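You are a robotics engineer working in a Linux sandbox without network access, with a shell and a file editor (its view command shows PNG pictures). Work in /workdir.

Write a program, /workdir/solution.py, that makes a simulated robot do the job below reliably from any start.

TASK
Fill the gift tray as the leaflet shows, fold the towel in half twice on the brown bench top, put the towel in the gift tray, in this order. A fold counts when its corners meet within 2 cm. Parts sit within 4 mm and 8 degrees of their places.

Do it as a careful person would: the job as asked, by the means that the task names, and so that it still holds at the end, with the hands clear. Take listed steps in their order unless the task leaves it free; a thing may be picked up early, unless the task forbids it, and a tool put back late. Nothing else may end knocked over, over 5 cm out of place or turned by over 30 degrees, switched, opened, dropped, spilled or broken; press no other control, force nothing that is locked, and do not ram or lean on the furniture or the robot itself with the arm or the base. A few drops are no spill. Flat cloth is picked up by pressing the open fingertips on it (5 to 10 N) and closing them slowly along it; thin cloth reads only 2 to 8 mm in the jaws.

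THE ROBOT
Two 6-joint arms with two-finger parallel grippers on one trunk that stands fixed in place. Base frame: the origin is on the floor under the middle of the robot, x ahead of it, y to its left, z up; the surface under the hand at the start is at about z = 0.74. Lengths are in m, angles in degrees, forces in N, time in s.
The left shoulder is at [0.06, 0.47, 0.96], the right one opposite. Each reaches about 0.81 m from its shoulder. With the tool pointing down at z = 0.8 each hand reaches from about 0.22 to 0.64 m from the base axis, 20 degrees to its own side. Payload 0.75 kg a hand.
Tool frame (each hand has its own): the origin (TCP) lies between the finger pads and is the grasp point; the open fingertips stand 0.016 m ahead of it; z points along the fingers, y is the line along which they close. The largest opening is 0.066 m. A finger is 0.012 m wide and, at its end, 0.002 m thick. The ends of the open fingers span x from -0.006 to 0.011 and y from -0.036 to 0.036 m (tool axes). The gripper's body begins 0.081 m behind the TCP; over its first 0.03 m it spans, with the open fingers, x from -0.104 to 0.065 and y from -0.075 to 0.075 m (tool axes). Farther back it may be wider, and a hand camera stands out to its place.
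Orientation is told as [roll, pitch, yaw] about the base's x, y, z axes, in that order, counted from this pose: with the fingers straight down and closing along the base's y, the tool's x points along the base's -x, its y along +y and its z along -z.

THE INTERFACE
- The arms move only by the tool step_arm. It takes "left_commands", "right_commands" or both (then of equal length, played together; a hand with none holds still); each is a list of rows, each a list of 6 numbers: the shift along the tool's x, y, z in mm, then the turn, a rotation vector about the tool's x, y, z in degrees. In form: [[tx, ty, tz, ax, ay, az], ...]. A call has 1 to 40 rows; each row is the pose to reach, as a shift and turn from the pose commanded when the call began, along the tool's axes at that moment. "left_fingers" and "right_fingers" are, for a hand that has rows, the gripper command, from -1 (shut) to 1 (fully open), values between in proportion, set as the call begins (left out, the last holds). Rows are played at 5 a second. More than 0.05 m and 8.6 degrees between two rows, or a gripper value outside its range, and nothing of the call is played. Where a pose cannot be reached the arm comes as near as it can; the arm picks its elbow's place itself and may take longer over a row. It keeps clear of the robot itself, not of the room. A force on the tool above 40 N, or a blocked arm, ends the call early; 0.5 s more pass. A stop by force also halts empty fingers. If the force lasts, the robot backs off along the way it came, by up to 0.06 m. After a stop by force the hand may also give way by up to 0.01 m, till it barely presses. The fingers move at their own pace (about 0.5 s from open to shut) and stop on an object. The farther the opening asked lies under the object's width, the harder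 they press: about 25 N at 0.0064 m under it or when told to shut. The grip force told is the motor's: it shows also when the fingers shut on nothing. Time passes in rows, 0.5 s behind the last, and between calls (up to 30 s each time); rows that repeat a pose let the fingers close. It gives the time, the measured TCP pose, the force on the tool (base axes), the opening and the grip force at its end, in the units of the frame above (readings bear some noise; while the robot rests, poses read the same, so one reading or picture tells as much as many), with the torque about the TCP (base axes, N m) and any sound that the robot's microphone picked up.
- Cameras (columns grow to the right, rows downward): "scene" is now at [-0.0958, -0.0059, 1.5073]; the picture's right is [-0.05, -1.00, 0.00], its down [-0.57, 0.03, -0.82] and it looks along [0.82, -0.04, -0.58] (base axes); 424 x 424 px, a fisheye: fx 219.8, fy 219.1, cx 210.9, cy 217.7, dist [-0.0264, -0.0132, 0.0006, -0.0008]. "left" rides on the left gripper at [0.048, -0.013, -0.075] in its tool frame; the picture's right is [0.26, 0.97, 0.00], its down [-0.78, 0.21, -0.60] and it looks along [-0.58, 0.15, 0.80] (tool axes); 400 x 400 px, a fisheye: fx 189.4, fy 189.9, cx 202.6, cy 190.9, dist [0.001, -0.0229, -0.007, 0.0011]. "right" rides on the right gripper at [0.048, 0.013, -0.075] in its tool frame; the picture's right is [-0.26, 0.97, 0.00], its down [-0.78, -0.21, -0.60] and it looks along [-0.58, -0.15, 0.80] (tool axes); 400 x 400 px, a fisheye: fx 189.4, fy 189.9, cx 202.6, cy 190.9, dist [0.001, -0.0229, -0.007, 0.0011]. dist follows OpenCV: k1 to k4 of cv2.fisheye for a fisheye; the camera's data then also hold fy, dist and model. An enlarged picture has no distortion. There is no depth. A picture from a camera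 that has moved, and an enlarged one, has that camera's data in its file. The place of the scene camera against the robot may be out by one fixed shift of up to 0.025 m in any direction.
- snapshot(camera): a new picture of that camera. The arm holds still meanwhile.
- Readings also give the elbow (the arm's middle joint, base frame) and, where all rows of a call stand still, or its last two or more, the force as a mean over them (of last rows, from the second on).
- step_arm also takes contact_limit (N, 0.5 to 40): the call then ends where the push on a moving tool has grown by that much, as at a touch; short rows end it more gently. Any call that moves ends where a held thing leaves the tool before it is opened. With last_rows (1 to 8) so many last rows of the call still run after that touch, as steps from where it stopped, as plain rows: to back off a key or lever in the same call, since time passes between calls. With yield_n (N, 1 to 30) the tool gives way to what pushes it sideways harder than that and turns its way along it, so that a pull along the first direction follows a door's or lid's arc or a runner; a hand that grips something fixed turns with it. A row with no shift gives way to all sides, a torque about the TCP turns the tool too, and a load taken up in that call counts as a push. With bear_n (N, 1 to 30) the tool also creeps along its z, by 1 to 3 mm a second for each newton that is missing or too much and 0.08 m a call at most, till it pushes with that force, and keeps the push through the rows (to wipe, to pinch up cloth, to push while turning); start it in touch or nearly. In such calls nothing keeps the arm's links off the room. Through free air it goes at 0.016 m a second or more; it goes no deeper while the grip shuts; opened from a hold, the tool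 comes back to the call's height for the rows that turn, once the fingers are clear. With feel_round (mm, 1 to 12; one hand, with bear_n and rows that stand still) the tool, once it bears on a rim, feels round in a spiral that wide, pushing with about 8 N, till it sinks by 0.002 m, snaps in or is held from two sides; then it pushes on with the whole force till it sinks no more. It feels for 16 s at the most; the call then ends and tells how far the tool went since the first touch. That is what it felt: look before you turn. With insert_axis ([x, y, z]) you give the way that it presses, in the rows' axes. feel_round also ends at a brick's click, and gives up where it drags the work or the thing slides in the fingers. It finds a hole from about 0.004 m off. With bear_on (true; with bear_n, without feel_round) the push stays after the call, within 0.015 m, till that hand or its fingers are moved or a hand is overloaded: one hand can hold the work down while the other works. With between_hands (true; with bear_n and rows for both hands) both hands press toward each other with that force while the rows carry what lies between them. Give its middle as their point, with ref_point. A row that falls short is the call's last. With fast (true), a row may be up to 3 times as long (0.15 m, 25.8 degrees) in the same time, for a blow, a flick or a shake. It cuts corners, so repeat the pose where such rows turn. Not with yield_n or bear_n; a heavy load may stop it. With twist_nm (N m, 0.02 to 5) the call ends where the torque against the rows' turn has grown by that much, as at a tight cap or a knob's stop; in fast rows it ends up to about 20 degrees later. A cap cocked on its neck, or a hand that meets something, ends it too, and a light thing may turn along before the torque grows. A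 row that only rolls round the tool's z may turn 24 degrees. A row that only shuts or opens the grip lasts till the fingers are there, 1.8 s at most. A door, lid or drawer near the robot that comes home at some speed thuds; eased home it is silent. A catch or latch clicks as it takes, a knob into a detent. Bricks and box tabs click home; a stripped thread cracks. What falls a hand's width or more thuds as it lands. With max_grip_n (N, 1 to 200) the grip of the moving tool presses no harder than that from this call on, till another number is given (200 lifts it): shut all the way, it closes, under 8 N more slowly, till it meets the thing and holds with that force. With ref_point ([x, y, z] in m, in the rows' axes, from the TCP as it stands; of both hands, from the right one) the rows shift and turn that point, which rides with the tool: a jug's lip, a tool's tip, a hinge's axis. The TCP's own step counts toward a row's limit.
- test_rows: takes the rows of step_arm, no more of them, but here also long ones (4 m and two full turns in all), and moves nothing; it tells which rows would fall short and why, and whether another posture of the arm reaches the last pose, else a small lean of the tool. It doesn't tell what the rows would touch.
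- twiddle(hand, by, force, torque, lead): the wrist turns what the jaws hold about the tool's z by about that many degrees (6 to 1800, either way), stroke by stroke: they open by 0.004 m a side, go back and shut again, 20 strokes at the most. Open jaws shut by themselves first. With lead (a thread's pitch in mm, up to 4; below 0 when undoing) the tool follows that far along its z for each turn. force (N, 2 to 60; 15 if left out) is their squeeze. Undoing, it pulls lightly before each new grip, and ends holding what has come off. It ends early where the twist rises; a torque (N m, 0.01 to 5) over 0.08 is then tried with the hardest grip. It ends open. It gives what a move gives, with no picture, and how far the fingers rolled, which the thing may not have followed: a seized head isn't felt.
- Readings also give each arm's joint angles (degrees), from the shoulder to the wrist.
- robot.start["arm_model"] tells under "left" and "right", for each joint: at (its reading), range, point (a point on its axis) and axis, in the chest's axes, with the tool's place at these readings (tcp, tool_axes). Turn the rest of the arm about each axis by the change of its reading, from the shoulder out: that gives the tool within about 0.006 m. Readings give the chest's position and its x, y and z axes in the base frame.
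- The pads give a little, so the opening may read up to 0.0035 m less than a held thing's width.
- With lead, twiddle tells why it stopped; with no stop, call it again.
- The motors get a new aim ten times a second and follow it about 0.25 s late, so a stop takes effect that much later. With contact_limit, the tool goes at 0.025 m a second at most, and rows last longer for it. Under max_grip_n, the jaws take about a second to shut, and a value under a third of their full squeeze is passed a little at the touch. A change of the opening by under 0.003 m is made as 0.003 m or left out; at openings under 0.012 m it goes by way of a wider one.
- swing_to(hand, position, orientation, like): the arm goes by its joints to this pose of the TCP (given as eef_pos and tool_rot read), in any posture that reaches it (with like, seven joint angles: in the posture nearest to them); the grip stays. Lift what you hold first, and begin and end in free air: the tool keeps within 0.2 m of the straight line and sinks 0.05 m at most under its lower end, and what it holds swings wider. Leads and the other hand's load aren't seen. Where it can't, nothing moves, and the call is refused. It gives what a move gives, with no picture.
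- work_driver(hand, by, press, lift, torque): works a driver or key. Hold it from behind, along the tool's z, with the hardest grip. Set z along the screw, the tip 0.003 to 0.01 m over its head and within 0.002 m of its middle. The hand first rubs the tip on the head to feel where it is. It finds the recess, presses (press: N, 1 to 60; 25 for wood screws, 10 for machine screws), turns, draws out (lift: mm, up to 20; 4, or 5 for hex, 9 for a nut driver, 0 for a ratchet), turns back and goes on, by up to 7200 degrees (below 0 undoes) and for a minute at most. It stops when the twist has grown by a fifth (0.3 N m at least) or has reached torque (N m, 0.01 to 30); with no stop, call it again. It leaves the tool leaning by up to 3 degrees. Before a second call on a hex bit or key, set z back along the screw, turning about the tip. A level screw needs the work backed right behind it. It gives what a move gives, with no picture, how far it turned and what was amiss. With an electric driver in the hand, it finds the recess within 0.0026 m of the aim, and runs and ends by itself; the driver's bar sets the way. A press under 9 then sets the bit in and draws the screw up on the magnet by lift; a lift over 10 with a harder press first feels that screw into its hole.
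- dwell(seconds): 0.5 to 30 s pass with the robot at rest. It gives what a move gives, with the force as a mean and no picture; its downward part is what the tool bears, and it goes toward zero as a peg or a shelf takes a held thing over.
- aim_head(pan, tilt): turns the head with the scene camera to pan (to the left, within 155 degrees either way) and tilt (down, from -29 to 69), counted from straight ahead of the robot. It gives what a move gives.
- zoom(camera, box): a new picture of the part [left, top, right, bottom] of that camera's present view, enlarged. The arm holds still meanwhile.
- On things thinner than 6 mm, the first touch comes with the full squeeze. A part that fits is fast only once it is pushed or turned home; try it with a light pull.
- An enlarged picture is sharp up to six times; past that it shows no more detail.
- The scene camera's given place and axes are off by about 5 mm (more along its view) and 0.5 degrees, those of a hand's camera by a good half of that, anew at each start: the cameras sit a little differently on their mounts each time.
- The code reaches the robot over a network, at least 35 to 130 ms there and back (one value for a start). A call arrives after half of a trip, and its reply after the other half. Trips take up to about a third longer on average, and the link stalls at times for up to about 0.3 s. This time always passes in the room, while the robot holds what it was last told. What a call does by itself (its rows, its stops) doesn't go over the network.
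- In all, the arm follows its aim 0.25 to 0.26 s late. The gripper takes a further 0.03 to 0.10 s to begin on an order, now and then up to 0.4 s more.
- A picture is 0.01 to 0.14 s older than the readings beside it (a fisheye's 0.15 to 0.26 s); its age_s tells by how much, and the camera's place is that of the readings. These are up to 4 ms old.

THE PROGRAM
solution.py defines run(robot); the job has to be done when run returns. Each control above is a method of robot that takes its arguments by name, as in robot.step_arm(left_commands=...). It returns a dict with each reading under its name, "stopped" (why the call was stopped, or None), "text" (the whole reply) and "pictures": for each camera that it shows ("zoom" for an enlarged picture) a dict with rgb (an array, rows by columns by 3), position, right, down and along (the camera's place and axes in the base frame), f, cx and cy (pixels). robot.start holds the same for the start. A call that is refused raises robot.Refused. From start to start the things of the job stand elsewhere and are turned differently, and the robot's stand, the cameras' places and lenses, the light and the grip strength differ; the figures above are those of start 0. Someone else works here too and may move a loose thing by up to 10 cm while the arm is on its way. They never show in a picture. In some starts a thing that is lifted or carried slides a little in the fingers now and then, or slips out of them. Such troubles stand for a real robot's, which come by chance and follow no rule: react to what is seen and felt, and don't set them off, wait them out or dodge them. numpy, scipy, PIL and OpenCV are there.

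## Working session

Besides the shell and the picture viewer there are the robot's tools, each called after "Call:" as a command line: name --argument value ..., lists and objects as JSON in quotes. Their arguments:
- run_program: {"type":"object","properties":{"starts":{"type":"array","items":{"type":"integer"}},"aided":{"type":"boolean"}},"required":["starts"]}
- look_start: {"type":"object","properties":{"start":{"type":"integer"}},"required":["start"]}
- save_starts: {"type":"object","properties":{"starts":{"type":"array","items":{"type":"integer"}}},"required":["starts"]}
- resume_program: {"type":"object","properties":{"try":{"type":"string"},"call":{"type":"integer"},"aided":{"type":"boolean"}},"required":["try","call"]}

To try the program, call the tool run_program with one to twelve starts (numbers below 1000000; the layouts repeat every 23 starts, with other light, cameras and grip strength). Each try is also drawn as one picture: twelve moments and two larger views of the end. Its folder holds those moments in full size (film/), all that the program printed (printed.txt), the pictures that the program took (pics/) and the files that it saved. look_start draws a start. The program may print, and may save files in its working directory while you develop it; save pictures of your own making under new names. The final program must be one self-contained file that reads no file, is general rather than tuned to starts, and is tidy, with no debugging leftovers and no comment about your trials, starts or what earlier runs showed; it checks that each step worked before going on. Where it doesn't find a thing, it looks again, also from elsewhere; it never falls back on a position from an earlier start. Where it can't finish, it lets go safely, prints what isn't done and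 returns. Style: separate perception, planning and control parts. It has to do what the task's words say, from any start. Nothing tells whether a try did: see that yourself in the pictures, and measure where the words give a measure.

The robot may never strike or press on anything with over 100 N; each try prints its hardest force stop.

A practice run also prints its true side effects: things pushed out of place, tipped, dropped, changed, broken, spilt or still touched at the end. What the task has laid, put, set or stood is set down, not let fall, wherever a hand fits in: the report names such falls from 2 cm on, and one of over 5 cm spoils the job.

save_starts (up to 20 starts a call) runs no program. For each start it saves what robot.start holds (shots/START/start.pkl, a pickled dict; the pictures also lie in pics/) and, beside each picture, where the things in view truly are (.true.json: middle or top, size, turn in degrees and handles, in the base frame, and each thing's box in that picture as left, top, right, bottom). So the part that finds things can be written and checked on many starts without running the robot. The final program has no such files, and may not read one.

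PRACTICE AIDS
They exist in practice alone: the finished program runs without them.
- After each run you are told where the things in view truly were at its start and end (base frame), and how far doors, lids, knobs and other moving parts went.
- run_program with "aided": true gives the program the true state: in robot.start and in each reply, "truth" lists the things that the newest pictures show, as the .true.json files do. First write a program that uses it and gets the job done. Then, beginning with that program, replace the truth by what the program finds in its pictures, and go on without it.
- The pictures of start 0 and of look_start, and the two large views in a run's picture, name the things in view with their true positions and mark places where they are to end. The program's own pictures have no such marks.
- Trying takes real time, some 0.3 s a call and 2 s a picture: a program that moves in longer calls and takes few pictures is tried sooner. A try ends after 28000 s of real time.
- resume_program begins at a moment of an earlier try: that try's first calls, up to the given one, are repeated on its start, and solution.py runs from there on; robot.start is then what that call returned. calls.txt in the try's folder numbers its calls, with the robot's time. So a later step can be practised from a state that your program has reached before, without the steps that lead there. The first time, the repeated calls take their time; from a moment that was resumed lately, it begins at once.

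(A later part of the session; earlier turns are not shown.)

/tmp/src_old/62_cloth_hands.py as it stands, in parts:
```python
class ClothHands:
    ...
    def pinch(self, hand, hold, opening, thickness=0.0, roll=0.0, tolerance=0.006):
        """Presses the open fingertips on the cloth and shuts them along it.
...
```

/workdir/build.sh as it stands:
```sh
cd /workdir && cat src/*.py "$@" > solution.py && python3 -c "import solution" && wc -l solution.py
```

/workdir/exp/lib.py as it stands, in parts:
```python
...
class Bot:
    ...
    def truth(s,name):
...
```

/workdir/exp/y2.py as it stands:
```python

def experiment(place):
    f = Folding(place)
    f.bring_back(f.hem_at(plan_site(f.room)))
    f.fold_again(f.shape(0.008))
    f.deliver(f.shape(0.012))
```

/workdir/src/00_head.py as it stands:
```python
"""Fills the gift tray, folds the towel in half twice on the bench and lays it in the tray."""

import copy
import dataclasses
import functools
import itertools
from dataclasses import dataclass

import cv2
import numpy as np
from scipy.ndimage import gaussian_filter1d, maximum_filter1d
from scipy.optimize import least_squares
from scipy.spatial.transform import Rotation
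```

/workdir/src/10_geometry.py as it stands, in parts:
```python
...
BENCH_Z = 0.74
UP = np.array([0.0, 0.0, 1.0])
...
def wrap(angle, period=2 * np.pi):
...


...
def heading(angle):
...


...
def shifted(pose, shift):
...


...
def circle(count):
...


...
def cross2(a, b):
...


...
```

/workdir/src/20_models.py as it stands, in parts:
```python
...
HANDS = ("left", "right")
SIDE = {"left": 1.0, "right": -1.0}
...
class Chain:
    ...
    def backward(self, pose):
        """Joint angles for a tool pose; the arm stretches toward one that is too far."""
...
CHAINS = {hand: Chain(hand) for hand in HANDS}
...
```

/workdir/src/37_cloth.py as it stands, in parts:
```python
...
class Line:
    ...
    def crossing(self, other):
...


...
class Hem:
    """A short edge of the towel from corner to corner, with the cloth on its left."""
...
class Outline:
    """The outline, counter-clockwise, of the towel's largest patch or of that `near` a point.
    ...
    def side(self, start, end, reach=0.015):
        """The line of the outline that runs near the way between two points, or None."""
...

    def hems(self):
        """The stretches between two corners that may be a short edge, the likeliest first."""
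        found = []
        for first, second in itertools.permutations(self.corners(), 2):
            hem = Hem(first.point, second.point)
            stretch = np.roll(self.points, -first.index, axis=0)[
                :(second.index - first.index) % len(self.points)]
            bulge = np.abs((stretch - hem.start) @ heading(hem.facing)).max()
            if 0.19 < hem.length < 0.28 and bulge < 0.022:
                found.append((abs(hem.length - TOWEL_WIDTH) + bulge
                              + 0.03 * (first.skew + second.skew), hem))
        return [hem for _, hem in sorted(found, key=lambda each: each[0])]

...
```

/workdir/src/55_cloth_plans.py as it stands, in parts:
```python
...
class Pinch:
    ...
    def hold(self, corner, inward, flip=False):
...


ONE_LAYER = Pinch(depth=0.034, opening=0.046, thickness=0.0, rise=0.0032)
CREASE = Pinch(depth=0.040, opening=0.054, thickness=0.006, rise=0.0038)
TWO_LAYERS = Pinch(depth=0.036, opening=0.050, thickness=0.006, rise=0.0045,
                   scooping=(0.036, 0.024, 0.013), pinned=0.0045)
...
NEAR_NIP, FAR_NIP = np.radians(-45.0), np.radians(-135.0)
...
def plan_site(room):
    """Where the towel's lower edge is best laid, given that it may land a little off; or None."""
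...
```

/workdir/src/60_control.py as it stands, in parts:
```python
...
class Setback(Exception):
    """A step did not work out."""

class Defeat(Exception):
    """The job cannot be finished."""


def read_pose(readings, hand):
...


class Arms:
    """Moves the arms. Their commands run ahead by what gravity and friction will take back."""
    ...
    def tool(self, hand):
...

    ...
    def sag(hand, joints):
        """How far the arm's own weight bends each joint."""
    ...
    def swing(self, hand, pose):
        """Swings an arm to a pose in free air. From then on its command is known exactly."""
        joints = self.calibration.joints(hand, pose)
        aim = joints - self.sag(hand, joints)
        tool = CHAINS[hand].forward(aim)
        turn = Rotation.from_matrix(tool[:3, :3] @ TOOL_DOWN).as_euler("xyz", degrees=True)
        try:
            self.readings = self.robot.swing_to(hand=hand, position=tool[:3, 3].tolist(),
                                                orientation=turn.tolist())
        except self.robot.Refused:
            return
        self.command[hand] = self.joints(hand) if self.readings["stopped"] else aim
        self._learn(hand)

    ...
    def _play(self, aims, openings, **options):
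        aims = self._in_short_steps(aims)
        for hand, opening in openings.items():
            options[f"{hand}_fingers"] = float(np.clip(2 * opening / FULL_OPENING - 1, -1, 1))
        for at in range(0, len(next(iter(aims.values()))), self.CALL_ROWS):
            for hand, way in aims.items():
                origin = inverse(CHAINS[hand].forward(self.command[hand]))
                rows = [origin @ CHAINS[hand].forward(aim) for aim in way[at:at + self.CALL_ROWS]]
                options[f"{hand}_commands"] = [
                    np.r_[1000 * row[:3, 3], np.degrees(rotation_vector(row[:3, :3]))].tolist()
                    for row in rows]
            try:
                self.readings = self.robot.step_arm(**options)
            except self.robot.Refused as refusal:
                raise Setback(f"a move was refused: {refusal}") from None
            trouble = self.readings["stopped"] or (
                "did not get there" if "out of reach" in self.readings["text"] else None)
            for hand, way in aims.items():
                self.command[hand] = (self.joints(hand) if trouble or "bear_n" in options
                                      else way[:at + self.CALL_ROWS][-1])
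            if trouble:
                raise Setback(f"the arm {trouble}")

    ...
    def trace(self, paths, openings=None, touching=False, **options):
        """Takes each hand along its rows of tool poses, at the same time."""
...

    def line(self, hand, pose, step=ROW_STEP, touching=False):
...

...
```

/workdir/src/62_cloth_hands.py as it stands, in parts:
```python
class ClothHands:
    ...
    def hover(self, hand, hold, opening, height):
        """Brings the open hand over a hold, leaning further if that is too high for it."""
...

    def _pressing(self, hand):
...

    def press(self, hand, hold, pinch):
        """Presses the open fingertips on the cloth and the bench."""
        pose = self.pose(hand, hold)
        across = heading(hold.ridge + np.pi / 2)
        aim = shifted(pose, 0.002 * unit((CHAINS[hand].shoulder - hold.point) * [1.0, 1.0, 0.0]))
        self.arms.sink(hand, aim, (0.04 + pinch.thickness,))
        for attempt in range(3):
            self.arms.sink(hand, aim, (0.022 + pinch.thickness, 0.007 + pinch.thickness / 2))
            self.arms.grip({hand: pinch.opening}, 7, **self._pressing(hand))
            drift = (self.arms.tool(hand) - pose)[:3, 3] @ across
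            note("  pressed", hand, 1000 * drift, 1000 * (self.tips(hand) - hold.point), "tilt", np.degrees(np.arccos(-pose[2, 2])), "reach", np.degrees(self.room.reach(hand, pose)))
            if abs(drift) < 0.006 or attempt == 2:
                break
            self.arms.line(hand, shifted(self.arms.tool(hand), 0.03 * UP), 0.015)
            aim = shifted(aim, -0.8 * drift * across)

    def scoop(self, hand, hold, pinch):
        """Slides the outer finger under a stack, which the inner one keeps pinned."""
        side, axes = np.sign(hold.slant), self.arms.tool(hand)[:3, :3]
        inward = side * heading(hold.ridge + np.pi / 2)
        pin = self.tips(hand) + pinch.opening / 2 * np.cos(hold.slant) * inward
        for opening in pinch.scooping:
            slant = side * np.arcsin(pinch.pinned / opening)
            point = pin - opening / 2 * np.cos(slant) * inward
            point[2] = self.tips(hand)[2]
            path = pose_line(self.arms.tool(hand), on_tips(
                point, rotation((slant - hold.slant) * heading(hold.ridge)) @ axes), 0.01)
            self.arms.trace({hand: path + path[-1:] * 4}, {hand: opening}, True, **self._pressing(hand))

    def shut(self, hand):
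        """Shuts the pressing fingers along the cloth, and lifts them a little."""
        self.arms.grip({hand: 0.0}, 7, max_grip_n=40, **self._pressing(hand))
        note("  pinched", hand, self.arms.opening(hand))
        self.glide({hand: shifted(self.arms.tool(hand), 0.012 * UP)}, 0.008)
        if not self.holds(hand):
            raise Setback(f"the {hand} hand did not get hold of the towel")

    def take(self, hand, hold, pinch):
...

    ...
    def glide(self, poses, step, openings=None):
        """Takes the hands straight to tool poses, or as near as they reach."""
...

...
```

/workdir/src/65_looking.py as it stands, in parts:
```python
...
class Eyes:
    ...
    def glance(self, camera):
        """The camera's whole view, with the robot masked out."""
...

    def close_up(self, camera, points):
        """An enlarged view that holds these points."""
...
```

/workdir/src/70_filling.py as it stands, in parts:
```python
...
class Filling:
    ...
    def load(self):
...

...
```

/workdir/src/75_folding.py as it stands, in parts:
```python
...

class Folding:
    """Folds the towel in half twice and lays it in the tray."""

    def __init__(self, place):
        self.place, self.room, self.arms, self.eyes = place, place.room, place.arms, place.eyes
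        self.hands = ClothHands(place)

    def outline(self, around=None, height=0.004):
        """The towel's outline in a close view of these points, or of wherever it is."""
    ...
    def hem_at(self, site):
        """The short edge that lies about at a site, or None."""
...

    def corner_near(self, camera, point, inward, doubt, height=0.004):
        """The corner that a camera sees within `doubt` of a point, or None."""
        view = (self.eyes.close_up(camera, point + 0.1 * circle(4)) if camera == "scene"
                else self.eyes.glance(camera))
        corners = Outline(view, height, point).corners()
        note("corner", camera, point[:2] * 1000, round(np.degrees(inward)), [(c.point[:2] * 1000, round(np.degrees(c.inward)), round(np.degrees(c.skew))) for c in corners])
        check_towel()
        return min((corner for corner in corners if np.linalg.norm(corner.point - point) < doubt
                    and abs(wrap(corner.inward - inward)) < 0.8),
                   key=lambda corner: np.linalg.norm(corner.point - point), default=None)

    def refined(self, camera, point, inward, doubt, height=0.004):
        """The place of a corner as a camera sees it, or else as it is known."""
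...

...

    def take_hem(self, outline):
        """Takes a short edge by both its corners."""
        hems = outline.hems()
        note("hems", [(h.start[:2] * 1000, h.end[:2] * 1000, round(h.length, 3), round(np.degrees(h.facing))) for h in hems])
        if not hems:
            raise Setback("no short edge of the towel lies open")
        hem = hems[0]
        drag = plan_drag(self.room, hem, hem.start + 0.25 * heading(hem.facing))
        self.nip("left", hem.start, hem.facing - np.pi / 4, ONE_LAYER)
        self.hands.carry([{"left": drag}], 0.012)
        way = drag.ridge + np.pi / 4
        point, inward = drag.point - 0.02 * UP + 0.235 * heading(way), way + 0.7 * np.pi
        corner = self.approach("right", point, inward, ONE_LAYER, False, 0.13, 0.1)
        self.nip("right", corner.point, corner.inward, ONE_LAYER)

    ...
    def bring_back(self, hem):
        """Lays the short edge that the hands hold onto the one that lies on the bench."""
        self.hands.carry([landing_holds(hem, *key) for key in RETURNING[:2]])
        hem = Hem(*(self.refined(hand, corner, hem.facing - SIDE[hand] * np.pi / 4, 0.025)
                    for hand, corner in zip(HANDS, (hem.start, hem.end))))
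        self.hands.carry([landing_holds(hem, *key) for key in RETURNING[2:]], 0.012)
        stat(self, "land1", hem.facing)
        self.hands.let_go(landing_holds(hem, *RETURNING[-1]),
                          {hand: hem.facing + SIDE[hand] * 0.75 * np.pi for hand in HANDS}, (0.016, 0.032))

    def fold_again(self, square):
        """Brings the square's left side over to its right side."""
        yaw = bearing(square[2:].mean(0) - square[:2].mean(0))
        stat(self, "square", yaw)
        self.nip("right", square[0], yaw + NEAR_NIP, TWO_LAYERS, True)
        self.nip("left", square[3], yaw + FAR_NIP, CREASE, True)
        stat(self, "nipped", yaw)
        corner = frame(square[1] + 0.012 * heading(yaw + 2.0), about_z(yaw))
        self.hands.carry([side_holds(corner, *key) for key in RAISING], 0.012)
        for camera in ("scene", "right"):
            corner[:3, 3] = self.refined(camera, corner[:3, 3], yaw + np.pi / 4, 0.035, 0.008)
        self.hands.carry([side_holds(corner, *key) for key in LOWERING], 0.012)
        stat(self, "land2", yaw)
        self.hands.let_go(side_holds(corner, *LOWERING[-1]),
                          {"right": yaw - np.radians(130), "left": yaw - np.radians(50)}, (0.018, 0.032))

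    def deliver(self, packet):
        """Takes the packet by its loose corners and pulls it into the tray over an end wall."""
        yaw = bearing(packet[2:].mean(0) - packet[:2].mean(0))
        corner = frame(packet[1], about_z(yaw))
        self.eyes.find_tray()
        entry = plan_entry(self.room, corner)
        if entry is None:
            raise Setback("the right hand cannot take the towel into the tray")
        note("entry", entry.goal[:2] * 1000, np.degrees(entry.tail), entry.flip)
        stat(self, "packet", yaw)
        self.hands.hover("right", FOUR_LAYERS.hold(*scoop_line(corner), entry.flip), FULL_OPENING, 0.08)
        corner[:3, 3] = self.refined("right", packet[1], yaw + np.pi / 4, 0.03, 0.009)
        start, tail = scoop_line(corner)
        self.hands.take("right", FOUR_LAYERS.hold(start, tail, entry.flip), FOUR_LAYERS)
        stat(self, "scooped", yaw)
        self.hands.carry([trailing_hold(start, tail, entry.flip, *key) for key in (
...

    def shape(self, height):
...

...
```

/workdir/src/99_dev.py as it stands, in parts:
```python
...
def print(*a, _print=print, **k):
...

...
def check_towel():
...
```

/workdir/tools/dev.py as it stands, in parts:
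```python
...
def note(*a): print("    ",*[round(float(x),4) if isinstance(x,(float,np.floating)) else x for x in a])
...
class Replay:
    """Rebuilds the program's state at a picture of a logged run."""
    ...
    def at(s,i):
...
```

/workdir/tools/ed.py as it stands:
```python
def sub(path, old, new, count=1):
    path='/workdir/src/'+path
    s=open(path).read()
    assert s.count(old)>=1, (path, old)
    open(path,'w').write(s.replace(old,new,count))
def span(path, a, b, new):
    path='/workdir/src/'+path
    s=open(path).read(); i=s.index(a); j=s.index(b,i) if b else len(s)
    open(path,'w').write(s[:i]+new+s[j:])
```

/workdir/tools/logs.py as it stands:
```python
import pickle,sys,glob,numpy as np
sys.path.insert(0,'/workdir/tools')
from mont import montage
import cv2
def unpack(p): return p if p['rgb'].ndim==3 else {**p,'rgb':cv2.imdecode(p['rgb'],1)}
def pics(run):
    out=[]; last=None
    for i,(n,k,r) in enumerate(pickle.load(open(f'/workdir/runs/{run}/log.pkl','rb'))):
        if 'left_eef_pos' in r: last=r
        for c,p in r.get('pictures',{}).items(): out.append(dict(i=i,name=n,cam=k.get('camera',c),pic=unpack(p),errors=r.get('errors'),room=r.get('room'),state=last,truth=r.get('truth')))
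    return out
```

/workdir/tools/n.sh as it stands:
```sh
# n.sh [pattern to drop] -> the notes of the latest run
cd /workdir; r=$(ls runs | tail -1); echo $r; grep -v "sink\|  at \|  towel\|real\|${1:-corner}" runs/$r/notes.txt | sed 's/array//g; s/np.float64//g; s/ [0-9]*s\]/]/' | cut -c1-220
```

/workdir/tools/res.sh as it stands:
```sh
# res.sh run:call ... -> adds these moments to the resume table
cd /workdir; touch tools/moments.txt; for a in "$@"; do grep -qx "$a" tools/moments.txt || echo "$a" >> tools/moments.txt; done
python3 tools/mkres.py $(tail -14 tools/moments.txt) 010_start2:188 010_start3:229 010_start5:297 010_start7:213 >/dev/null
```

View /workdir/view/a.png

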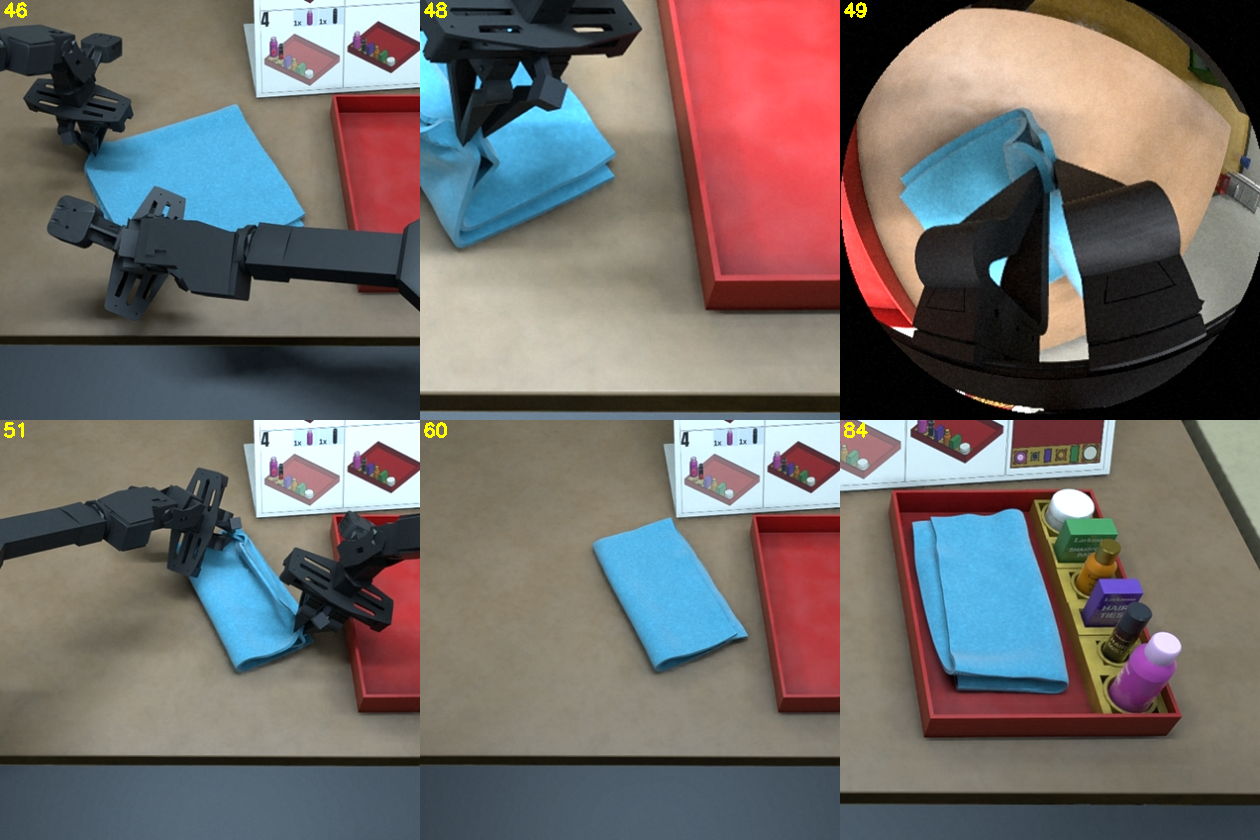

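```bash
cd /workdir; cat > tools/jerr.py <<'EOF'
exec(open('/workdir/tools/dev.py').read())
run,hand,a,b=sys.argv[1],sys.argv[2],int(sys.argv[3]),int(sys.argv[4])
L=pickle.load(open(f'/workdir/runs/{run}/log.pkl','rb'))
np.set_printoptions(precision=2,suppress=True,linewidth=200)
prev=None
for i in range(a,b):
    n,kw,r=L[i]
    if n=='step_arm' and f'{hand}_commands' in kw:
        j=CHAINS[hand].backward(read_pose(r,hand)); c=L[i+1][2]['command'][hand]
        print(i,len(kw[f'{hand}_commands']),'bear' if 'bear_n' in kw else '    ','j',np.degrees(j).round(0),'moved',np.degrees(j-prev) if prev is not None else '','ahead',np.degrees(c+Arms.sag(hand,j)-j),'F',r[f'{hand}_force'])
        prev=j
EOF
python3 tools/jerr.py 067_start2 right 5 56
```

```text
6 22      j [42. 46. 54.  4. 70. 66.] moved  ahead [0.94 0.61 0.59 0.13 0.68 0.35] F [0.5, 0.9, 4.2]
9 15      j [45. 46. 73.  4. 60. 69.] moved [  2.99   0.47  19.07  -0.12 -10.06   2.95] ahead [ 0.8  -1.11  1.08  0.17 -0.06 -0.04] F [10.6, 11.9, -4.3]
11 4      j [45. 45. 76.  4. 59. 69.] moved [-0.24 -1.25  3.1  -0.17 -1.28 -0.07] ahead [ 0.93 -1.32  0.71  0.37  0.01 -0.52] F [14.1, 13.6, -6.8]
12 3      j [45. 43. 79.  4. 57. 68.] moved [-0.25 -1.69  2.79 -0.06 -1.63 -0.79] ahead [ 0.84 -1.12  0.41  0.61  0.36 -0.51] F [13.8, 12.8, -6.2]
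13 10      j [44. 35. 75.  4. 70. 68.] moved [-0.28 -7.82 -3.98  0.35 12.23 -0.34] ahead [ 1.   -1.24 -0.32  0.33  0.5  -0.04] F [0.5, 0.9, -8.0]
14 30      j [-37. -18. 108.   4.  89. -34.] moved [ -80.97  -52.96   33.29   -0.09   18.83 -101.54] ahead [ 0.91 -0.56  0.11 -0.14  0.77  0.11] F [8.8, -5.4, 3.8]
18 40      j [61. 50. 53. -1. 60.  0.] moved [ 98.03  67.16 -55.07  -5.62 -28.59  33.97] ahead [ 0.89  0.32 -0.1  -0.01  0.18  0.44] F [-10.4, -19.6, 0.2]
19 7      j [68. 54. 50. -2. 58.  3.] moved [ 6.4   3.97 -3.13 -0.78 -1.77  2.73] ahead [ 0.86  0.65 -0.51  0.41  0.12 -0.07] F [-5.7, -14.6, 1.8]
21 7      j [68. 55. 51. -2. 55.  3.] moved [-0.09  1.85  0.86  0.28 -3.02 -0.06] ahead [ 1.03  0.46  0.63  0.54 -0.02 -0.17] F [-1.2, -1.9, 3.4]
22 7      j [68. 57. 52. -1. 53.  3.] moved [ 0.01  1.56  1.28  0.35 -2.25  0.14] ahead [1.04 0.49 0.23 0.16 0.2  0.14] F [-4.1, -11.2, 3.7]
23 7      j [68. 59. 52. -2. 51.  3.] moved [-0.18  1.78 -0.37 -0.54 -1.89  0.3 ] ahead [1.22 0.46 0.06 0.18 0.23 0.16] F [-5.5, -14.0, 4.5]
24 7 bear j [68. 59. 52. -2. 50.  3.] moved [ 0.06  0.56 -0.07 -0.3  -0.98 -0.11] ahead [0.   1.15 0.52 0.   0.03 0.  ] F [-7.5, -19.8, 11.8]
25 4      j [68. 57. 52. -2. 53.  3.] moved [ 0.63 -2.42 -0.14  0.75  2.64 -0.04] ahead [-0.16 -1.23 -0.16 -0.09  0.69 -0.49] F [2.8, 8.3, -9.0]
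26 5      j [69. 57. 52. -2. 53.  3.] moved [ 0.82 -0.28  0.53 -0.42  0.47  0.46] ahead [-0.06 -1.07  0.16 -0.17  0.87 -0.04] F [5.7, 12.6, -6.4]
27 7      j [69. 59. 51. -2. 52.  4.] moved [-0.04  1.89 -1.23 -0.41 -1.13  0.81] ahead [-0.26  0.27  0.87  0.   -0.09 -0.38] F [-1.7, -4.6, 3.7]
28 7 bear j [69. 60. 51. -3. 50.  5.] moved [ 0.07  1.21  0.15 -0.39 -1.94  0.37] ahead [0.   1.15 0.52 0.   0.03 0.  ] F [-6.9, -18.3, 12.6]
29 4      j [69. 57. 52. -2. 52.  4.] moved [-0.06 -2.93  0.77  0.38  1.94 -0.46] ahead [-0.18 -1.11 -0.82  0.03  1.41 -0.36] F [3.1, 6.2, -7.9]
30 6      j [68. 57. 51. -2. 53.  3.] moved [-0.69  0.01 -0.4   0.77  1.15 -1.24] ahead [-0.25 -1.14 -0.36 -0.09  0.96 -0.31] F [-1.8, -0.9, -6.8]
31 7      j [68. 58. 51. -2. 51.  3.] moved [-0.15  1.39 -0.03 -0.08 -1.76 -0.16] ahead [-0.1   0.64  0.48 -0.45  0.47  0.36] F [1.1, 2.0, 3.0]
32 7 bear j [68. 60. 51. -2. 50.  3.] moved [ 0.04  1.37  0.03 -0.26 -1.9   0.05] ahead [0.   1.15 0.52 0.   0.03 0.  ] F [-7.3, -18.2, 12.8]
33 6 bear j [69. 60. 51. -5. 50.  4.] moved [ 0.37  0.31 -0.46 -2.95  0.27  1.5 ] ahead [0.   1.16 0.52 0.   0.03 0.  ] F [-5.9, -13.8, 10.1]
34 6 bear j [ 69.  60.  51. -10.  49.   7.] moved [ 0.52  0.37 -0.15 -4.94 -0.39  2.72] ahead [0.   1.16 0.52 0.   0.03 0.  ] F [-7.8, -17.6, 12.7]
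35 8 bear j [ 72.  61.  50. -22.  52.  14.] moved [  2.49   1.2   -0.78 -12.31   2.17   7.29] ahead [0.   1.16 0.52 0.   0.02 0.  ] F [-7.0, -16.2, 11.5]
36 7 bear j [ 71.  62.  50. -22.  51.  14.] moved [-0.19  0.21 -0.41 -0.25 -0.2   0.05] ahead [0.   1.16 0.52 0.   0.03 0.  ] F [-4.3, -7.2, 11.9]
37 3      j [ 71.  61.  50. -22.  52.  14.] moved [-0.   -0.69  0.31  0.14  0.95  0.01] ahead [ 0.07 -1.36  0.26  0.26  0.49 -0.66] F [8.2, 26.8, -8.2]
47 30      j [47. 40. 74. 31. 58. 12.] moved [-23.96 -21.26  23.58  53.26   5.59  -2.16] ahead [ 0.47 -0.99 -0.16  0.08  1.07  0.93] F [11.5, 13.0, -5.1]
50 24      j [40. 35. 99. 37. 29. 30.] moved [ -7.25  -4.49  25.72   6.45 -29.04  17.89] ahead [ 0.55  0.42 -0.38 -1.21  0.89  1.63] F [-6.0, -5.9, 4.1]
52 4      j [ 40.  35. 101.  38.  29.  30.] moved [ 0.04 -0.59  1.75  0.12  0.62 -0.55] ahead [ 0.1  -1.2   0.06 -1.04  0.72  1.02] F [10.0, 9.1, -8.0]
53 5      j [ 40.  34. 103.  39.  29.  27.] moved [-0.71 -1.09  1.87  1.86 -0.92 -2.23] ahead [ 0.13 -1.31 -0.26 -1.67  0.78  1.73] F [10.5, 9.7, -7.8]
54 12      j [ 39.  21. 106.  37.  32.  32.] moved [ -0.46 -12.89   3.11  -2.26   3.46   4.83] ahead [ 0.21 -1.19 -0.09 -1.25  0.67  1.1 ] F [11.9, 8.6, -5.4]
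55 39      j [-37. -18. 109.   5.  88. -34.] moved [-75.61 -38.46   3.43 -32.55  56.11 -66.51] ahead [ 0.83 -0.32 -1.02 -0.47  1.2   0.52] F [7.9, -4.5, 3.9]
```

```bash
cd /workdir; cat > /tmp/e.py <<'EOF'
exec(open('/workdir/tools/ed.py').read())
F='60_control.py'
sub(F,'''orientation=turn.tolist())''','''orientation=turn.tolist(),
                                                like=list(self.readings[f"{hand}_joint angles"]))''')
F='62_cloth_hands.py'
sub(F,'self.glide({hand: shifted(self.arms.tool(hand), 0.012 * UP)}, 0.008)','self.ease_off(hand, 0.014)')
sub(F,'self.arms.line(hand, shifted(self.arms.tool(hand), 0.03 * UP), 0.015)','self.ease_off(hand, 0.03)')
sub(F,'    def press(self','''    def ease_off(self, hand, height):
        """Lifts a hand that has pressed. Pressing leaves its command in doubt, which a swing mends."""
        self.glide({hand: shifted(self.arms.tool(hand), height * UP)}, 0.008)
        self.arms.swing(hand, self.arms.tool(hand))

    def press(self''')
F='37_cloth.py'
sub(F,'    def hems(self):','''    def stacked_corner(self, point, inward, doubt):
        """Where the sides of a square corner near a point meet, whatever steps its layers make; or None."""
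        coming, going = heading(inward + np.pi / 4), heading(inward - np.pi / 4)
        sides = [self.side(point + 0.08 * coming, point, doubt), self.side(point, point + 0.08 * going, doubt)]
        if any(side is None for side in sides) or cross2(sides[0].way, sides[1].way) < 0.9:
            return None
        return sides[0].crossing(sides[1])

    def hems(self):''')
F='75_folding.py'
span(F,'    def corner_near','    def take_hem','''    def outline_near(self, camera, point, height=0.004):
        view = (self.eyes.close_up(camera, point + 0.1 * circle(4)) if camera == "scene"
                else self.eyes.glance(camera))
        check_towel()
        return Outline(view, height, point)

    def corner_near(self, camera, point, inward, doubt):
        """The corner of one layer that a camera sees within `doubt` of a point, or None."""
        corners = self.outline_near(camera, point).corners()
        note("corner", camera, point[:2] * 1000, round(np.degrees(inward)), [(c.point[:2] * 1000, round(np.degrees(c.inward)), round(np.degrees(c.skew))) for c in corners])
        return min((corner for corner in corners if np.linalg.norm(corner.point - point) < doubt
                    and abs(wrap(corner.inward - inward)) < 0.8),
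                   key=lambda corner: np.linalg.norm(corner.point - point), default=None)

    def stack_near(self, camera, point, inward, height):
        """The place of a corner of several layers that a camera sees near a point, or None."""
        corner = self.outline_near(camera, point, height).stacked_corner(point, inward, 0.028)
        note("corner stack", camera, point[:2] * 1000, corner if corner is None else corner[:2] * 1000)
        return corner

    def approach(self, hand, point, inward, height=0.07, doubt=0.03):
        """Brings a hand over the corner of one layer that lies about at a point. Returns that corner."""
        self.hands.hover(hand, ONE_LAYER.hold(point, inward), ONE_LAYER.opening, height)
        return found(self.corner_near(hand, point, inward, doubt))

    def nip(self, hand, point, inward):
        """Takes the corner of one layer that lies about at a point."""
        self.hands.take(hand, ONE_LAYER.hold(self.approach(hand, point, inward).point, inward), ONE_LAYER)

    def nip_square(self, hand, point, inward, pinch):
        """Takes the corner of the folded towel that lies about at a point."""
        self.hands.hover(hand, pinch.hold(point, inward, True), pinch.opening, 0.07)
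        self.hands.take(hand, pinch.hold(found(self.stack_near(hand, point, inward, 0.008)), inward, True), pinch)

''')
sub(F,'class Folding:','''def found(corner):
    if corner is None:
        raise Setback("the towel's corner is not where it should be")
    return corner


class Folding:''')
sub(F,'hem.facing - np.pi / 4, ONE_LAYER)','hem.facing - np.pi / 4)')
sub(F,'inward, ONE_LAYER, False, 0.13, 0.1)','inward, 0.13, 0.1)')
sub(F,'corner.inward, ONE_LAYER)','corner.inward)')
sub(F,'''        hem = Hem(*(self.refined(hand, corner, hem.facing - SIDE[hand] * np.pi / 4, 0.025)
                    for hand, corner in zip(HANDS, (hem.start, hem.end))))
''','''        ends = {"left": hem.start, "right": hem.end}
        for hand, end in ends.items():
            corner = self.corner_near(hand, end, hem.facing - SIDE[hand] * np.pi / 4, 0.025)
            ends[hand] = end if corner is None else corner.point
        hem = Hem(*ends.values())
''')
sub(F,'''self.nip("right", square[0], yaw + NEAR_NIP, TWO_LAYERS, True)''','''self.nip_square("right", square[0], yaw + NEAR_NIP, TWO_LAYERS)''')
sub(F,'''self.nip("left", square[3], yaw + FAR_NIP, CREASE, True)''','''self.nip_square("left", square[3], yaw + FAR_NIP, CREASE)''')
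sub(F,'''            corner[:3, 3] = self.refined(camera, corner[:3, 3], yaw + np.pi / 4, 0.035, 0.008)
''','''            seen = self.stack_near(camera, corner[:3, 3], yaw + np.pi / 4, 0.007)
            corner[:3, 3] = corner[:3, 3] if seen is None else seen
''')
sub(F,'''self.refined("right", packet[1], yaw + np.pi / 4, 0.03, 0.009)''','''found(self.stack_near("right", packet[1], yaw + np.pi / 4, 0.009))''')
EOF
python3 /tmp/e.py; sh tools/res.sh 064_start5:326; sh build.sh exp/y2.py; cat > /tmp/t.py <<'EOF'
exec(open('/workdir/tools/dev.py').read())
for run,items in (('067_start2',[(48,(381.7,-118.1),69,.007),(49,(381.7,-118.1),69,.007),(20,(288,122),-21,.008),(39,(514,219),-111,.008),(62,(403,-135),69,.009)]),('064_start5',[(63,(401.7,-58.8),68,.007),(64,(401.7,-58.8),68,.007),(43,(299,176),-22,.008),(54,(526,266),-112,.008),(76,(400,-66),64,.009)])):
    R=Replay(run); print([(p['i'],p['cam']) for p in R.P if p['cam']!='scene'])
    for i,p,a,h in items:
        try: v=R.at(i)
        except IndexError: print('no',i); continue
        p=np.r_[np.array(p)/1000,BENCH_Z]; o=Outline(v,h,p); c=o.stacked_corner(p,np.radians(a),0.028)
        print(i,R.p['cam'],None if c is None else c[:2]*1000,[(x.point[:2]*1000) for x in o.corners()],np.array(R.truth['towel']['own_corners']).ravel()*1000)
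EOF
python3 /tmp/t.py
```

```text
2770 solution.py
[(0, 'zoom'), (2, 'left'), (3, 'right'), (7, 'left'), (8, 'right'), (20, 'right'), (39, 'left'), (49, 'right'), (62, 'right')]
48 scene [ 390.4 -110. ] [array([332.5,   2. ])] [ 370.    3.  843.  395. -109.  743.  408. -110.  753.  365.   -7.  853.]
49 right None [array([334.6,   5.9])] [ 370.    3.  843.  395. -109.  743.  408. -110.  753.  365.   -7.  853.]
20 right [292.2 122.5] [array([291.4, 121.7])] [ 291.  124.  743.  393. -112.  743.  408. -113.  754.  298.  108.  761.]
39 left [514.9 222. ] [array([516.3, 222.1])] [ 321.  122.  760.  384. -104.  743.  398. -106.  753.  315.  115.  772.]
62 right [ 405.2 -136.7] [array([ 404.4, -138.6]), array([345.1,  -3. ])] [ 399. -117.  759.  400. -113.  743.  414. -115.  748.  403. -133.  747.]
[(2, 'left'), (3, 'right'), (8, 'left'), (17, 'right'), (19, 'right'), (31, 'left'), (32, 'right'), (43, 'right'), (54, 'left'), (64, 'right'), (76, 'right')]
63 scene [402.8 -52.7] [array([404.5, -52.4])] [382.  54. 834. 405. -53. 743. 396. -44. 752. 387.  54. 837.]
64 right [402.6 -53.4] [array([348.,  89.]), array([404.2, -53.1])] [382.  54. 835. 405. -53. 743. 396. -44. 752. 387.  54. 837.]
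43 right [300.3 177.3] [array([301.6, 177. ])] [308. 166. 743. 413. -66. 743. 405. -57. 752. 300. 172. 749.]
54 left [530.2 270.1] [array([530.3, 270.4])] [336. 166. 752. 398. -53. 743. 390. -44. 752. 335. 169. 758.]
76 right [406.2 -70.7] [array([662.7,  48.7]), array([611.6, 163. ]), array([354.7,  73.4]), array([408.9, -69.7])] [404. -42. 762. 401. -54. 743. 392. -45. 749. 408. -71. 751.]
```

```bash
cd /workdir; cat > exp/y2.py <<'EOF'

def experiment(place):
    f = Folding(place)
    for h in HANDS:
        f.arms.swing(h, f.arms.tool(h))
    f.bring_back(f.hem_at(plan_site(f.room)))
    f.fold_again(f.shape(0.008))
    f.deliver(f.shape(0.012))
EOF
sh build.sh exp/y2.py
```

```text
2772 solution.py
```

Call:
resume_program --try "054_start2" --call 217 --aided true

```text
start 2: the program ran to its end; ended at 533 s after 65 calls; force stops 0; side effects: hair towel is still touched; picture: runs/068_start2/film.png
truly, at the start (base frame, m): gift tray middle [0.449, -0.286, 0.76], turned 91.0 degrees; hair mask jar middle [0.4, -0.053, 0.765], turned 105.0 degrees; shampoo bar box middle [0.33, -0.08, 0.775], turned -94.0 degrees; hair oil bottle middle [0.508, -0.047, 0.785], turned -54.0 degrees; hair tie box middle [0.509, 0.024, 0.78], turned 73.0 degrees; hair mist bottle middle [0.579, -0.033, 0.789], turned -60.0 degrees; conditioner bottle middle [0.283, 0.023, 0.799], turned -172.0 degrees; towel middle [0.404, 0.303, 0.757], its own corners [[0.321, 0.422, 0.743], [0.415, 0.323, 0.743], [0.549, 0.191, 0.743], [0.3, 0.17, 0.743]], 36% lying open; brown bench top top [0.605, 0.02, 0.74], turned -90.0 degrees; gift tray top [0.449, -0.253, 0.744], turned 91.0 degrees
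truly, at the end (base frame, m): gift tray middle [0.451, -0.285, 0.76], turned 91.0 degrees; hair mask jar middle [0.575, -0.372, 0.769], turned 90.0 degrees; hair oil bottle middle [0.47, -0.373, 0.789], turned -100.0 degrees; hair tie box middle [0.423, -0.374, 0.784], turned 91.0 degrees; hair mist bottle middle [0.378, -0.374, 0.793], turned -134.0 degrees; conditioner bottle middle [0.325, -0.375, 0.803], turned 144.0 degrees; towel middle [0.487, -0.008, 0.754], its own corners [[0.432, -0.093, 0.788], [0.425, -0.084, 0.753], [0.427, -0.095, 0.766], [0.428, -0.107, 0.779]], 26% lying open; brown bench top top [0.605, 0.02, 0.74], turned -90.0 degrees; gift tray top [0.451, -0.252, 0.744], turned 91.0 degrees; gift set leaflet middle [0.753, -0.242, 0.873], turned -85.0 degrees
n run | line 2772, in experiment | line 2577, in deliver | line 1942, in take | line 1930, in scoop | line 1831, in trace | line 1823, in follow | line 1818, in _play | <run_path>.Setback: the arm stopped in row 3 (right hand): the held thing left the tool; the commanded pose is now the measured one
```

```bash
cd /workdir; sh tools/n.sh "GAPS"; python3 tools/jerr.py $(ls runs | tail -1) right 5 56 | cut -c1-12,80-200
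```

```text
068_start2
[7] hem [(([289.5, 121.7]), ([ 393.2, -114.2]), 0.258, 24)]
[9] corner left [289.5 121.7] -21 [(([518.2, 224.1]), -113, 3), (([288.4, 123.9]), -20, 0)]
[10] corner right [ 393.2 -114.2] 69 [(([ 394.6, -113.9]), 70, 3)]
[12] STAT land1 24 c2 [395, -114, 3] c1 [-1, 259, 3] c3 [28, 15, 20] c4 [21, 237, 27] tips [[25, 242, 19], [25, 15, 19]] [0.0022, 0.0025] gaps [31, 31, 259, 222, 245, 238]
[13]   open [([-0.2,  0.3, -2.6]), ([-1.4, -1.1, -2.8])]
[14]   open [([ 0.2, -0.7, -0.4]), ([-0.1, -0.9, -0.9])]
[18] SHAPE [ 286.9  119.1  387.7 -120.   619.3  -17.8  514.9  219. ] [259.5 253.2 258.8 248.9]
[19] STAT square 24 c2 [394, -114, 3] c1 [0, 258, 3] c3 [10, 1, 16] c4 [5, 247, 21] tips [] [0.032, 0.0324] gaps [12, 10, 258, 246, 257, 247]
[22] corner stack right [286.9 119.1] [291.  120.6]
[26]   pressed right 0.4626 [-0.7 -0.6  3.8] tilt 18.7024 reach 7.255
[30]   pinched right 0.0043
[34] corner stack left [514.9 219. ] [512.6 222.7]
[38]   pressed left 0.3797 [-1.9  1.1  0. ] tilt 5.0268 reach 20.813
[39]   pinched left 0.0047
[42] STAT nipped 24 c2 [390, -102, 3] c1 [26, 227, 20] c3 [9, 0, 14] c4 [19, 225, 34] tips [[229, 237, 12], [27, 220, 16]] [0.0043, 0.0043] gaps [7, 9, 228, 226, 228, 226]
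[44] corner stack scene [ 378.7 -112. ] [ 392.6 -114.9]
[45] corner stack right [ 392.6 -114.9] [ 397.9 -115.6]
[47] STAT land2 24 c2 [397, -114, 3] c1 [32, 15, 30] c3 [10, 0, 15] c4 [26, 12, 42] tips [[226, 20, 26], [26, 20, 25]] [0.0036, 0.004] gaps [6, 10, 35, 21, 27, 29]
[48]   open [([-0.4, -1.4, -1.5]), ([ 0.4,  1.2, -0.8])]
[49]   open [([-1. , -1.3, -2.6]), ([ 3.7, -2. , 16.5])]
[53] SHAPE [ 338.3  -13.   400.8 -130.7  628.6  -34.7  574.7   98.1] [133.3 247.2 143.3 261.1]
[55] entry [ 535.5 -233. ] -165.558 False
[56] STAT packet 24 c2 [399, -113, 3] c1 [8, 0, 21] c3 [7, -2, 9] c4 [10, -13, 14] tips [] [0.0317, 0.032] gaps [13, 7, 8, 11, 2, 16]
[58] corner stack right [ 400.8 -130.7] [ 407.5 -123.7]
[62]   pressed right 0.0733 [-0.2  0.7  0.2] tilt 11.8029 reach 27.0474
[65] n run | line 2772, in experiment | line 2577, in deliver | line 1942, in take | line 1930, in scoop | line 1831, in trace | line 1823, in follow | line 1818, in _play | <run_path>.Setback: the arm stopped in row 3 (
8 22      j     0.16] F [-4.7, -2.1, 1.9]
11 15      j6   2.47] ahead [ 0.08 -0.98  0.73 -0.13 -0.27  0.23] F [13.8, 14.5, -4.5]
13 4      j 2] ahead [-0.12 -1.12  0.4  -0.12 -0.12  0.31] F [13.8, 13.9, -7.2]
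14 4      j 8] ahead [-0.03 -1.31  0.92 -0.11 -0.73  0.18] F [13.1, 13.3, -7.3]
15 10      j3 ] ahead [-0.03 -1.08 -0.35 -0.06  0.12 -0.02] F [0.5, 0.4, -8.3]
16 31      j0.12   19.33 -101.69] ahead [-0.13 -0.47  0.21  0.09  0.33 -0.25] F [8.8, -5.3, 3.7]
20 40      j4  34.93] ahead [-0.17  0.47 -0.11  0.01 -0.12 -0.02] F [-6.6, -11.8, 1.6]
21 7      j 5] ahead [-0.12  0.63 -0.23 -0.08 -0.27 -0.13] F [-8.0, -20.1, 1.6]
23 7      j 3] ahead [-0.02  0.53  0.69 -0.26 -0.31  0.33] F [-0.4, 2.1, 3.6]
24 7      j 6] ahead [ 0.16  0.67  0.66 -0.24 -0.35  0.19] F [1.6, 3.6, 3.8]
25 7      j 5] ahead [ 0.17  0.61  0.58 -0.46 -0.36  0.4 ] F [-0.3, -1.4, 4.7]
26 7 bear j 5] ahead [0.   1.15 0.52 0.   0.03 0.  ] F [-6.5, -15.3, 12.8]
27 6 bear j  ] ahead [0.   1.15 0.52 0.   0.03 0.  ] F [-6.7, -18.6, 12.7]
28 7 bear j 6  1.93] ahead [0.   1.15 0.52 0.   0.03 0.  ] F [-4.3, -7.3, 10.8]
29 8 bear j   2.52   7.68] ahead [0.   1.16 0.52 0.   0.02 0.  ] F [-9.3, -19.2, 10.3]
30 7 bear j 1  0.22] ahead [0.   1.16 0.52 0.   0.02 0.  ] F [-5.8, -13.7, 11.0]
31 4      j   -0.67] ahead [ 0.52 -1.07  0.04 -0.62  0.38 -0.08] F [8.1, 19.9, -8.0]
43 29      j3  -0.7 ] ahead [ 0.03 -1.28  0.81  0.55 -0.15  0.38] F [14.4, 16.8, -3.8]
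46 25      j1  17.75] ahead [-0.05  0.77 -0.31 -0.29  0.38  0.86] F [-9.6, -7.6, 4.3]
48 4      j 4] ahead [ 0.   -0.78  0.22 -0.11 -0.07  0.27] F [12.1, 8.8, -6.6]
49 4      j  ] ahead [-0.08 -0.97  0.1  -0.16  0.09  0.44] F [12.6, 8.9, -7.7]
50 11      j   3.57   4.68] ahead [-0.07 -0.88 -0.01  0.53 -0.25 -0.53] F [5.1, 4.4, -6.9]
51 40      j  55.2  -68.2 ] ahead [-0.06 -0.78  0.56 -0.15  0.05 -0.02] F [5.7, -4.2, 1.8]
```

```bash
cd /workdir; python3 tools/jerr.py 068_start2 right 43 51 | cut -c1-100; sed -n 1,75p src/20_models.py; python3 tools/seq.py 068_start2 all 3 420 47,56,58
```

```text
43 29      j [49. 41. 72. 30. 59. 14.] moved  ahead [ 0.03 -1.28  0.81  0.55 -0.15  0.38] F [14.4, 1
46 25      j [40. 37. 96. 35. 31. 32.] moved [ -8.91  -3.9   23.96   4.97 -27.51  17.75] ahead [-0.0
48 4      j [39. 36. 97. 36. 31. 32.] moved [-0.79 -0.61  1.73  0.8  -0.25 -0.44] ahead [ 0.   -0.78
49 4      j [38. 35. 99. 37. 30. 30.] moved [-0.43 -0.7   1.71  0.95 -0.74 -1.9 ] ahead [-0.08 -0.97
50 11      j [ 38.  23. 102.  35.  34.  34.] moved [ -0.27 -12.82   3.25  -2.44   3.57   4.68] ahead


# ======================================================================================
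# Models: the robot and the things of the job
# ======================================================================================

HANDS = ("left", "right")
SIDE = {"left": 1.0, "right": -1.0}
FULL_OPENING = 0.066


class Chain:
    """Kinematics of one arm: waist, shoulder, elbow and a spherical wrist (radians)."""

    UPPER, FORE, HAND = 0.3059, 0.3, 0.1997
    UPPER_RISE = np.arctan2(0.3, 0.06)
    MOUNT = np.array([[0.0, 0.0, 1.0], [0.0, 1.0, 0.0], [-1.0, 0.0, 0.0]])
    LIMITS = np.radians([[-170, 170], [-100, 67], [22, 160], [-120, 120], [10, 122], [-168, 168]])

    def __init__(self, hand):
        self.sign = -SIDE[hand]
        self.shoulder = np.array([0.06, 0.47 * SIDE[hand], 0.96])

    def links(self, q):
        """Elbow, wrist and tool pose at these joint angles."""
        waist = about_z(self.sign * q[0])
        elbow = self.shoulder + self.UPPER * (waist @ about_y(q[1] - self.UPPER_RISE))[:, 0]
        axes = waist @ about_y(q[1] + q[2] - np.pi / 2)
        wrist = elbow + self.FORE * axes[:, 0]
        axes = axes @ about_x(self.sign * q[3]) @ about_y(q[4]) @ about_x(self.sign * q[5])
        return elbow, wrist, frame(wrist + self.HAND * axes[:, 0], axes @ self.MOUNT)

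    def forward(self, q):
        return self.links(q)[2]

    def backward(self, pose):
        """Joint angles for a tool pose; the arm stretches toward one that is too far."""
        wrist = pose[:3, 3] - self.HAND * pose[:3, 2] - self.shoulder
        span = np.clip(np.linalg.norm(wrist), 0.05, self.UPPER + self.FORE - 1e-6)
        azimuth, rise = bearing(wrist), np.arctan2(wrist[2], np.hypot(wrist[0], wrist[1]))
        excess = self.UPPER ** 2 - self.FORE ** 2
        upper = rise + np.arccos(min(1.0, (span ** 2 + excess) / (2 * self.UPPER * span)))
        fore = rise - np.arccos(min(1.0, (span ** 2 - excess) / (2 * self.FORE * span)))
        turn = (about_z(azimuth) @ about_y(-fore)).T @ pose[:3, :3] @ self.MOUNT.T
        return np.array([self.sign * azimuth, self.UPPER_RISE - upper,
                         np.pi / 2 - self.UPPER_RISE + upper - fore,
                         self.sign * np.arctan2(turn[1, 0], -turn[2, 0]),
                         np.arccos(np.clip(turn[0, 0], -1.0, 1.0)),
                         self.sign * np.arctan2(turn[0, 1], turn[0, 2])])

    def margin(self, q):
        """How far the joints stay from their limits; below 0 the posture is out of reach."""
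        return float(min((q - self.LIMITS[:, 0]).min(), (self.LIMITS[:, 1] - q).min()))

    def limited(self, q):
        return np.clip(q, self.LIMITS[:, 0] + 0.05, self.LIMITS[:, 1] - 0.05)


CHAINS = {hand: Chain(hand) for hand in HANDS}

# One finger as (tool x, distance outward from the jaw's face, tool z) in mm: blade and root.
FINGER = [np.array(piece) / 1000 for piece in (
    [(10, 0, 16), (-4, 0, 18), (10, 3, 16), (-4, 3, 18), (-27, 5, -55), (-27, 12, -55),
     (20, 4, -42), (22, 27, -42), (0, 28, -55)],
    [(26, 5, -44), (28, 31, -42), (26, 5, -60), (28, 33, -60), (-27, 5, -55), (-27, 30, -55),
     (-14, 3, -74), (-14, 34, -74), (14, 3, -74), (14, 34, -74)])]


# The gripper's rail, its bracket and its camera.
BODY = [box_corners([-0.040, -0.077, -0.125], [0.040, 0.077, -0.078]),
        box_corners([-0.106, -0.030, -0.160], [-0.040, 0.030, -0.081]),
        box_corners([0.035, -0.030, -0.110], [0.065, 0.030, -0.070])]
WRIST_RADIUS = 0.045
```

```bash
cd /workdir; cat > /tmp/e.py <<'EOF'
exec(open('/workdir/tools/ed.py').read())
F='60_control.py'
sub(F,'class Defeat(','''class Slip(Setback):
    """What a hand held has left it."""


class Defeat(''')
sub(F,'raise Setback(f"the arm {trouble}")','raise (Slip if "left the tool" in trouble else Setback)(f"the arm {trouble}")')
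sub('62_cloth_hands.py','''            self.arms.trace({hand: path + path[-1:] * 4}, {hand: opening}, True, **self._pressing(hand))
''','''            with contextlib.suppress(Slip):
                self.arms.trace({hand: path + path[-1:] * 4}, {hand: opening}, True, **self._pressing(hand))
''')
sub('00_head.py','import copy','import contextlib\nimport copy')
EOF
python3 /tmp/e.py; sh build.sh
```

```text
2770 solution.py
```

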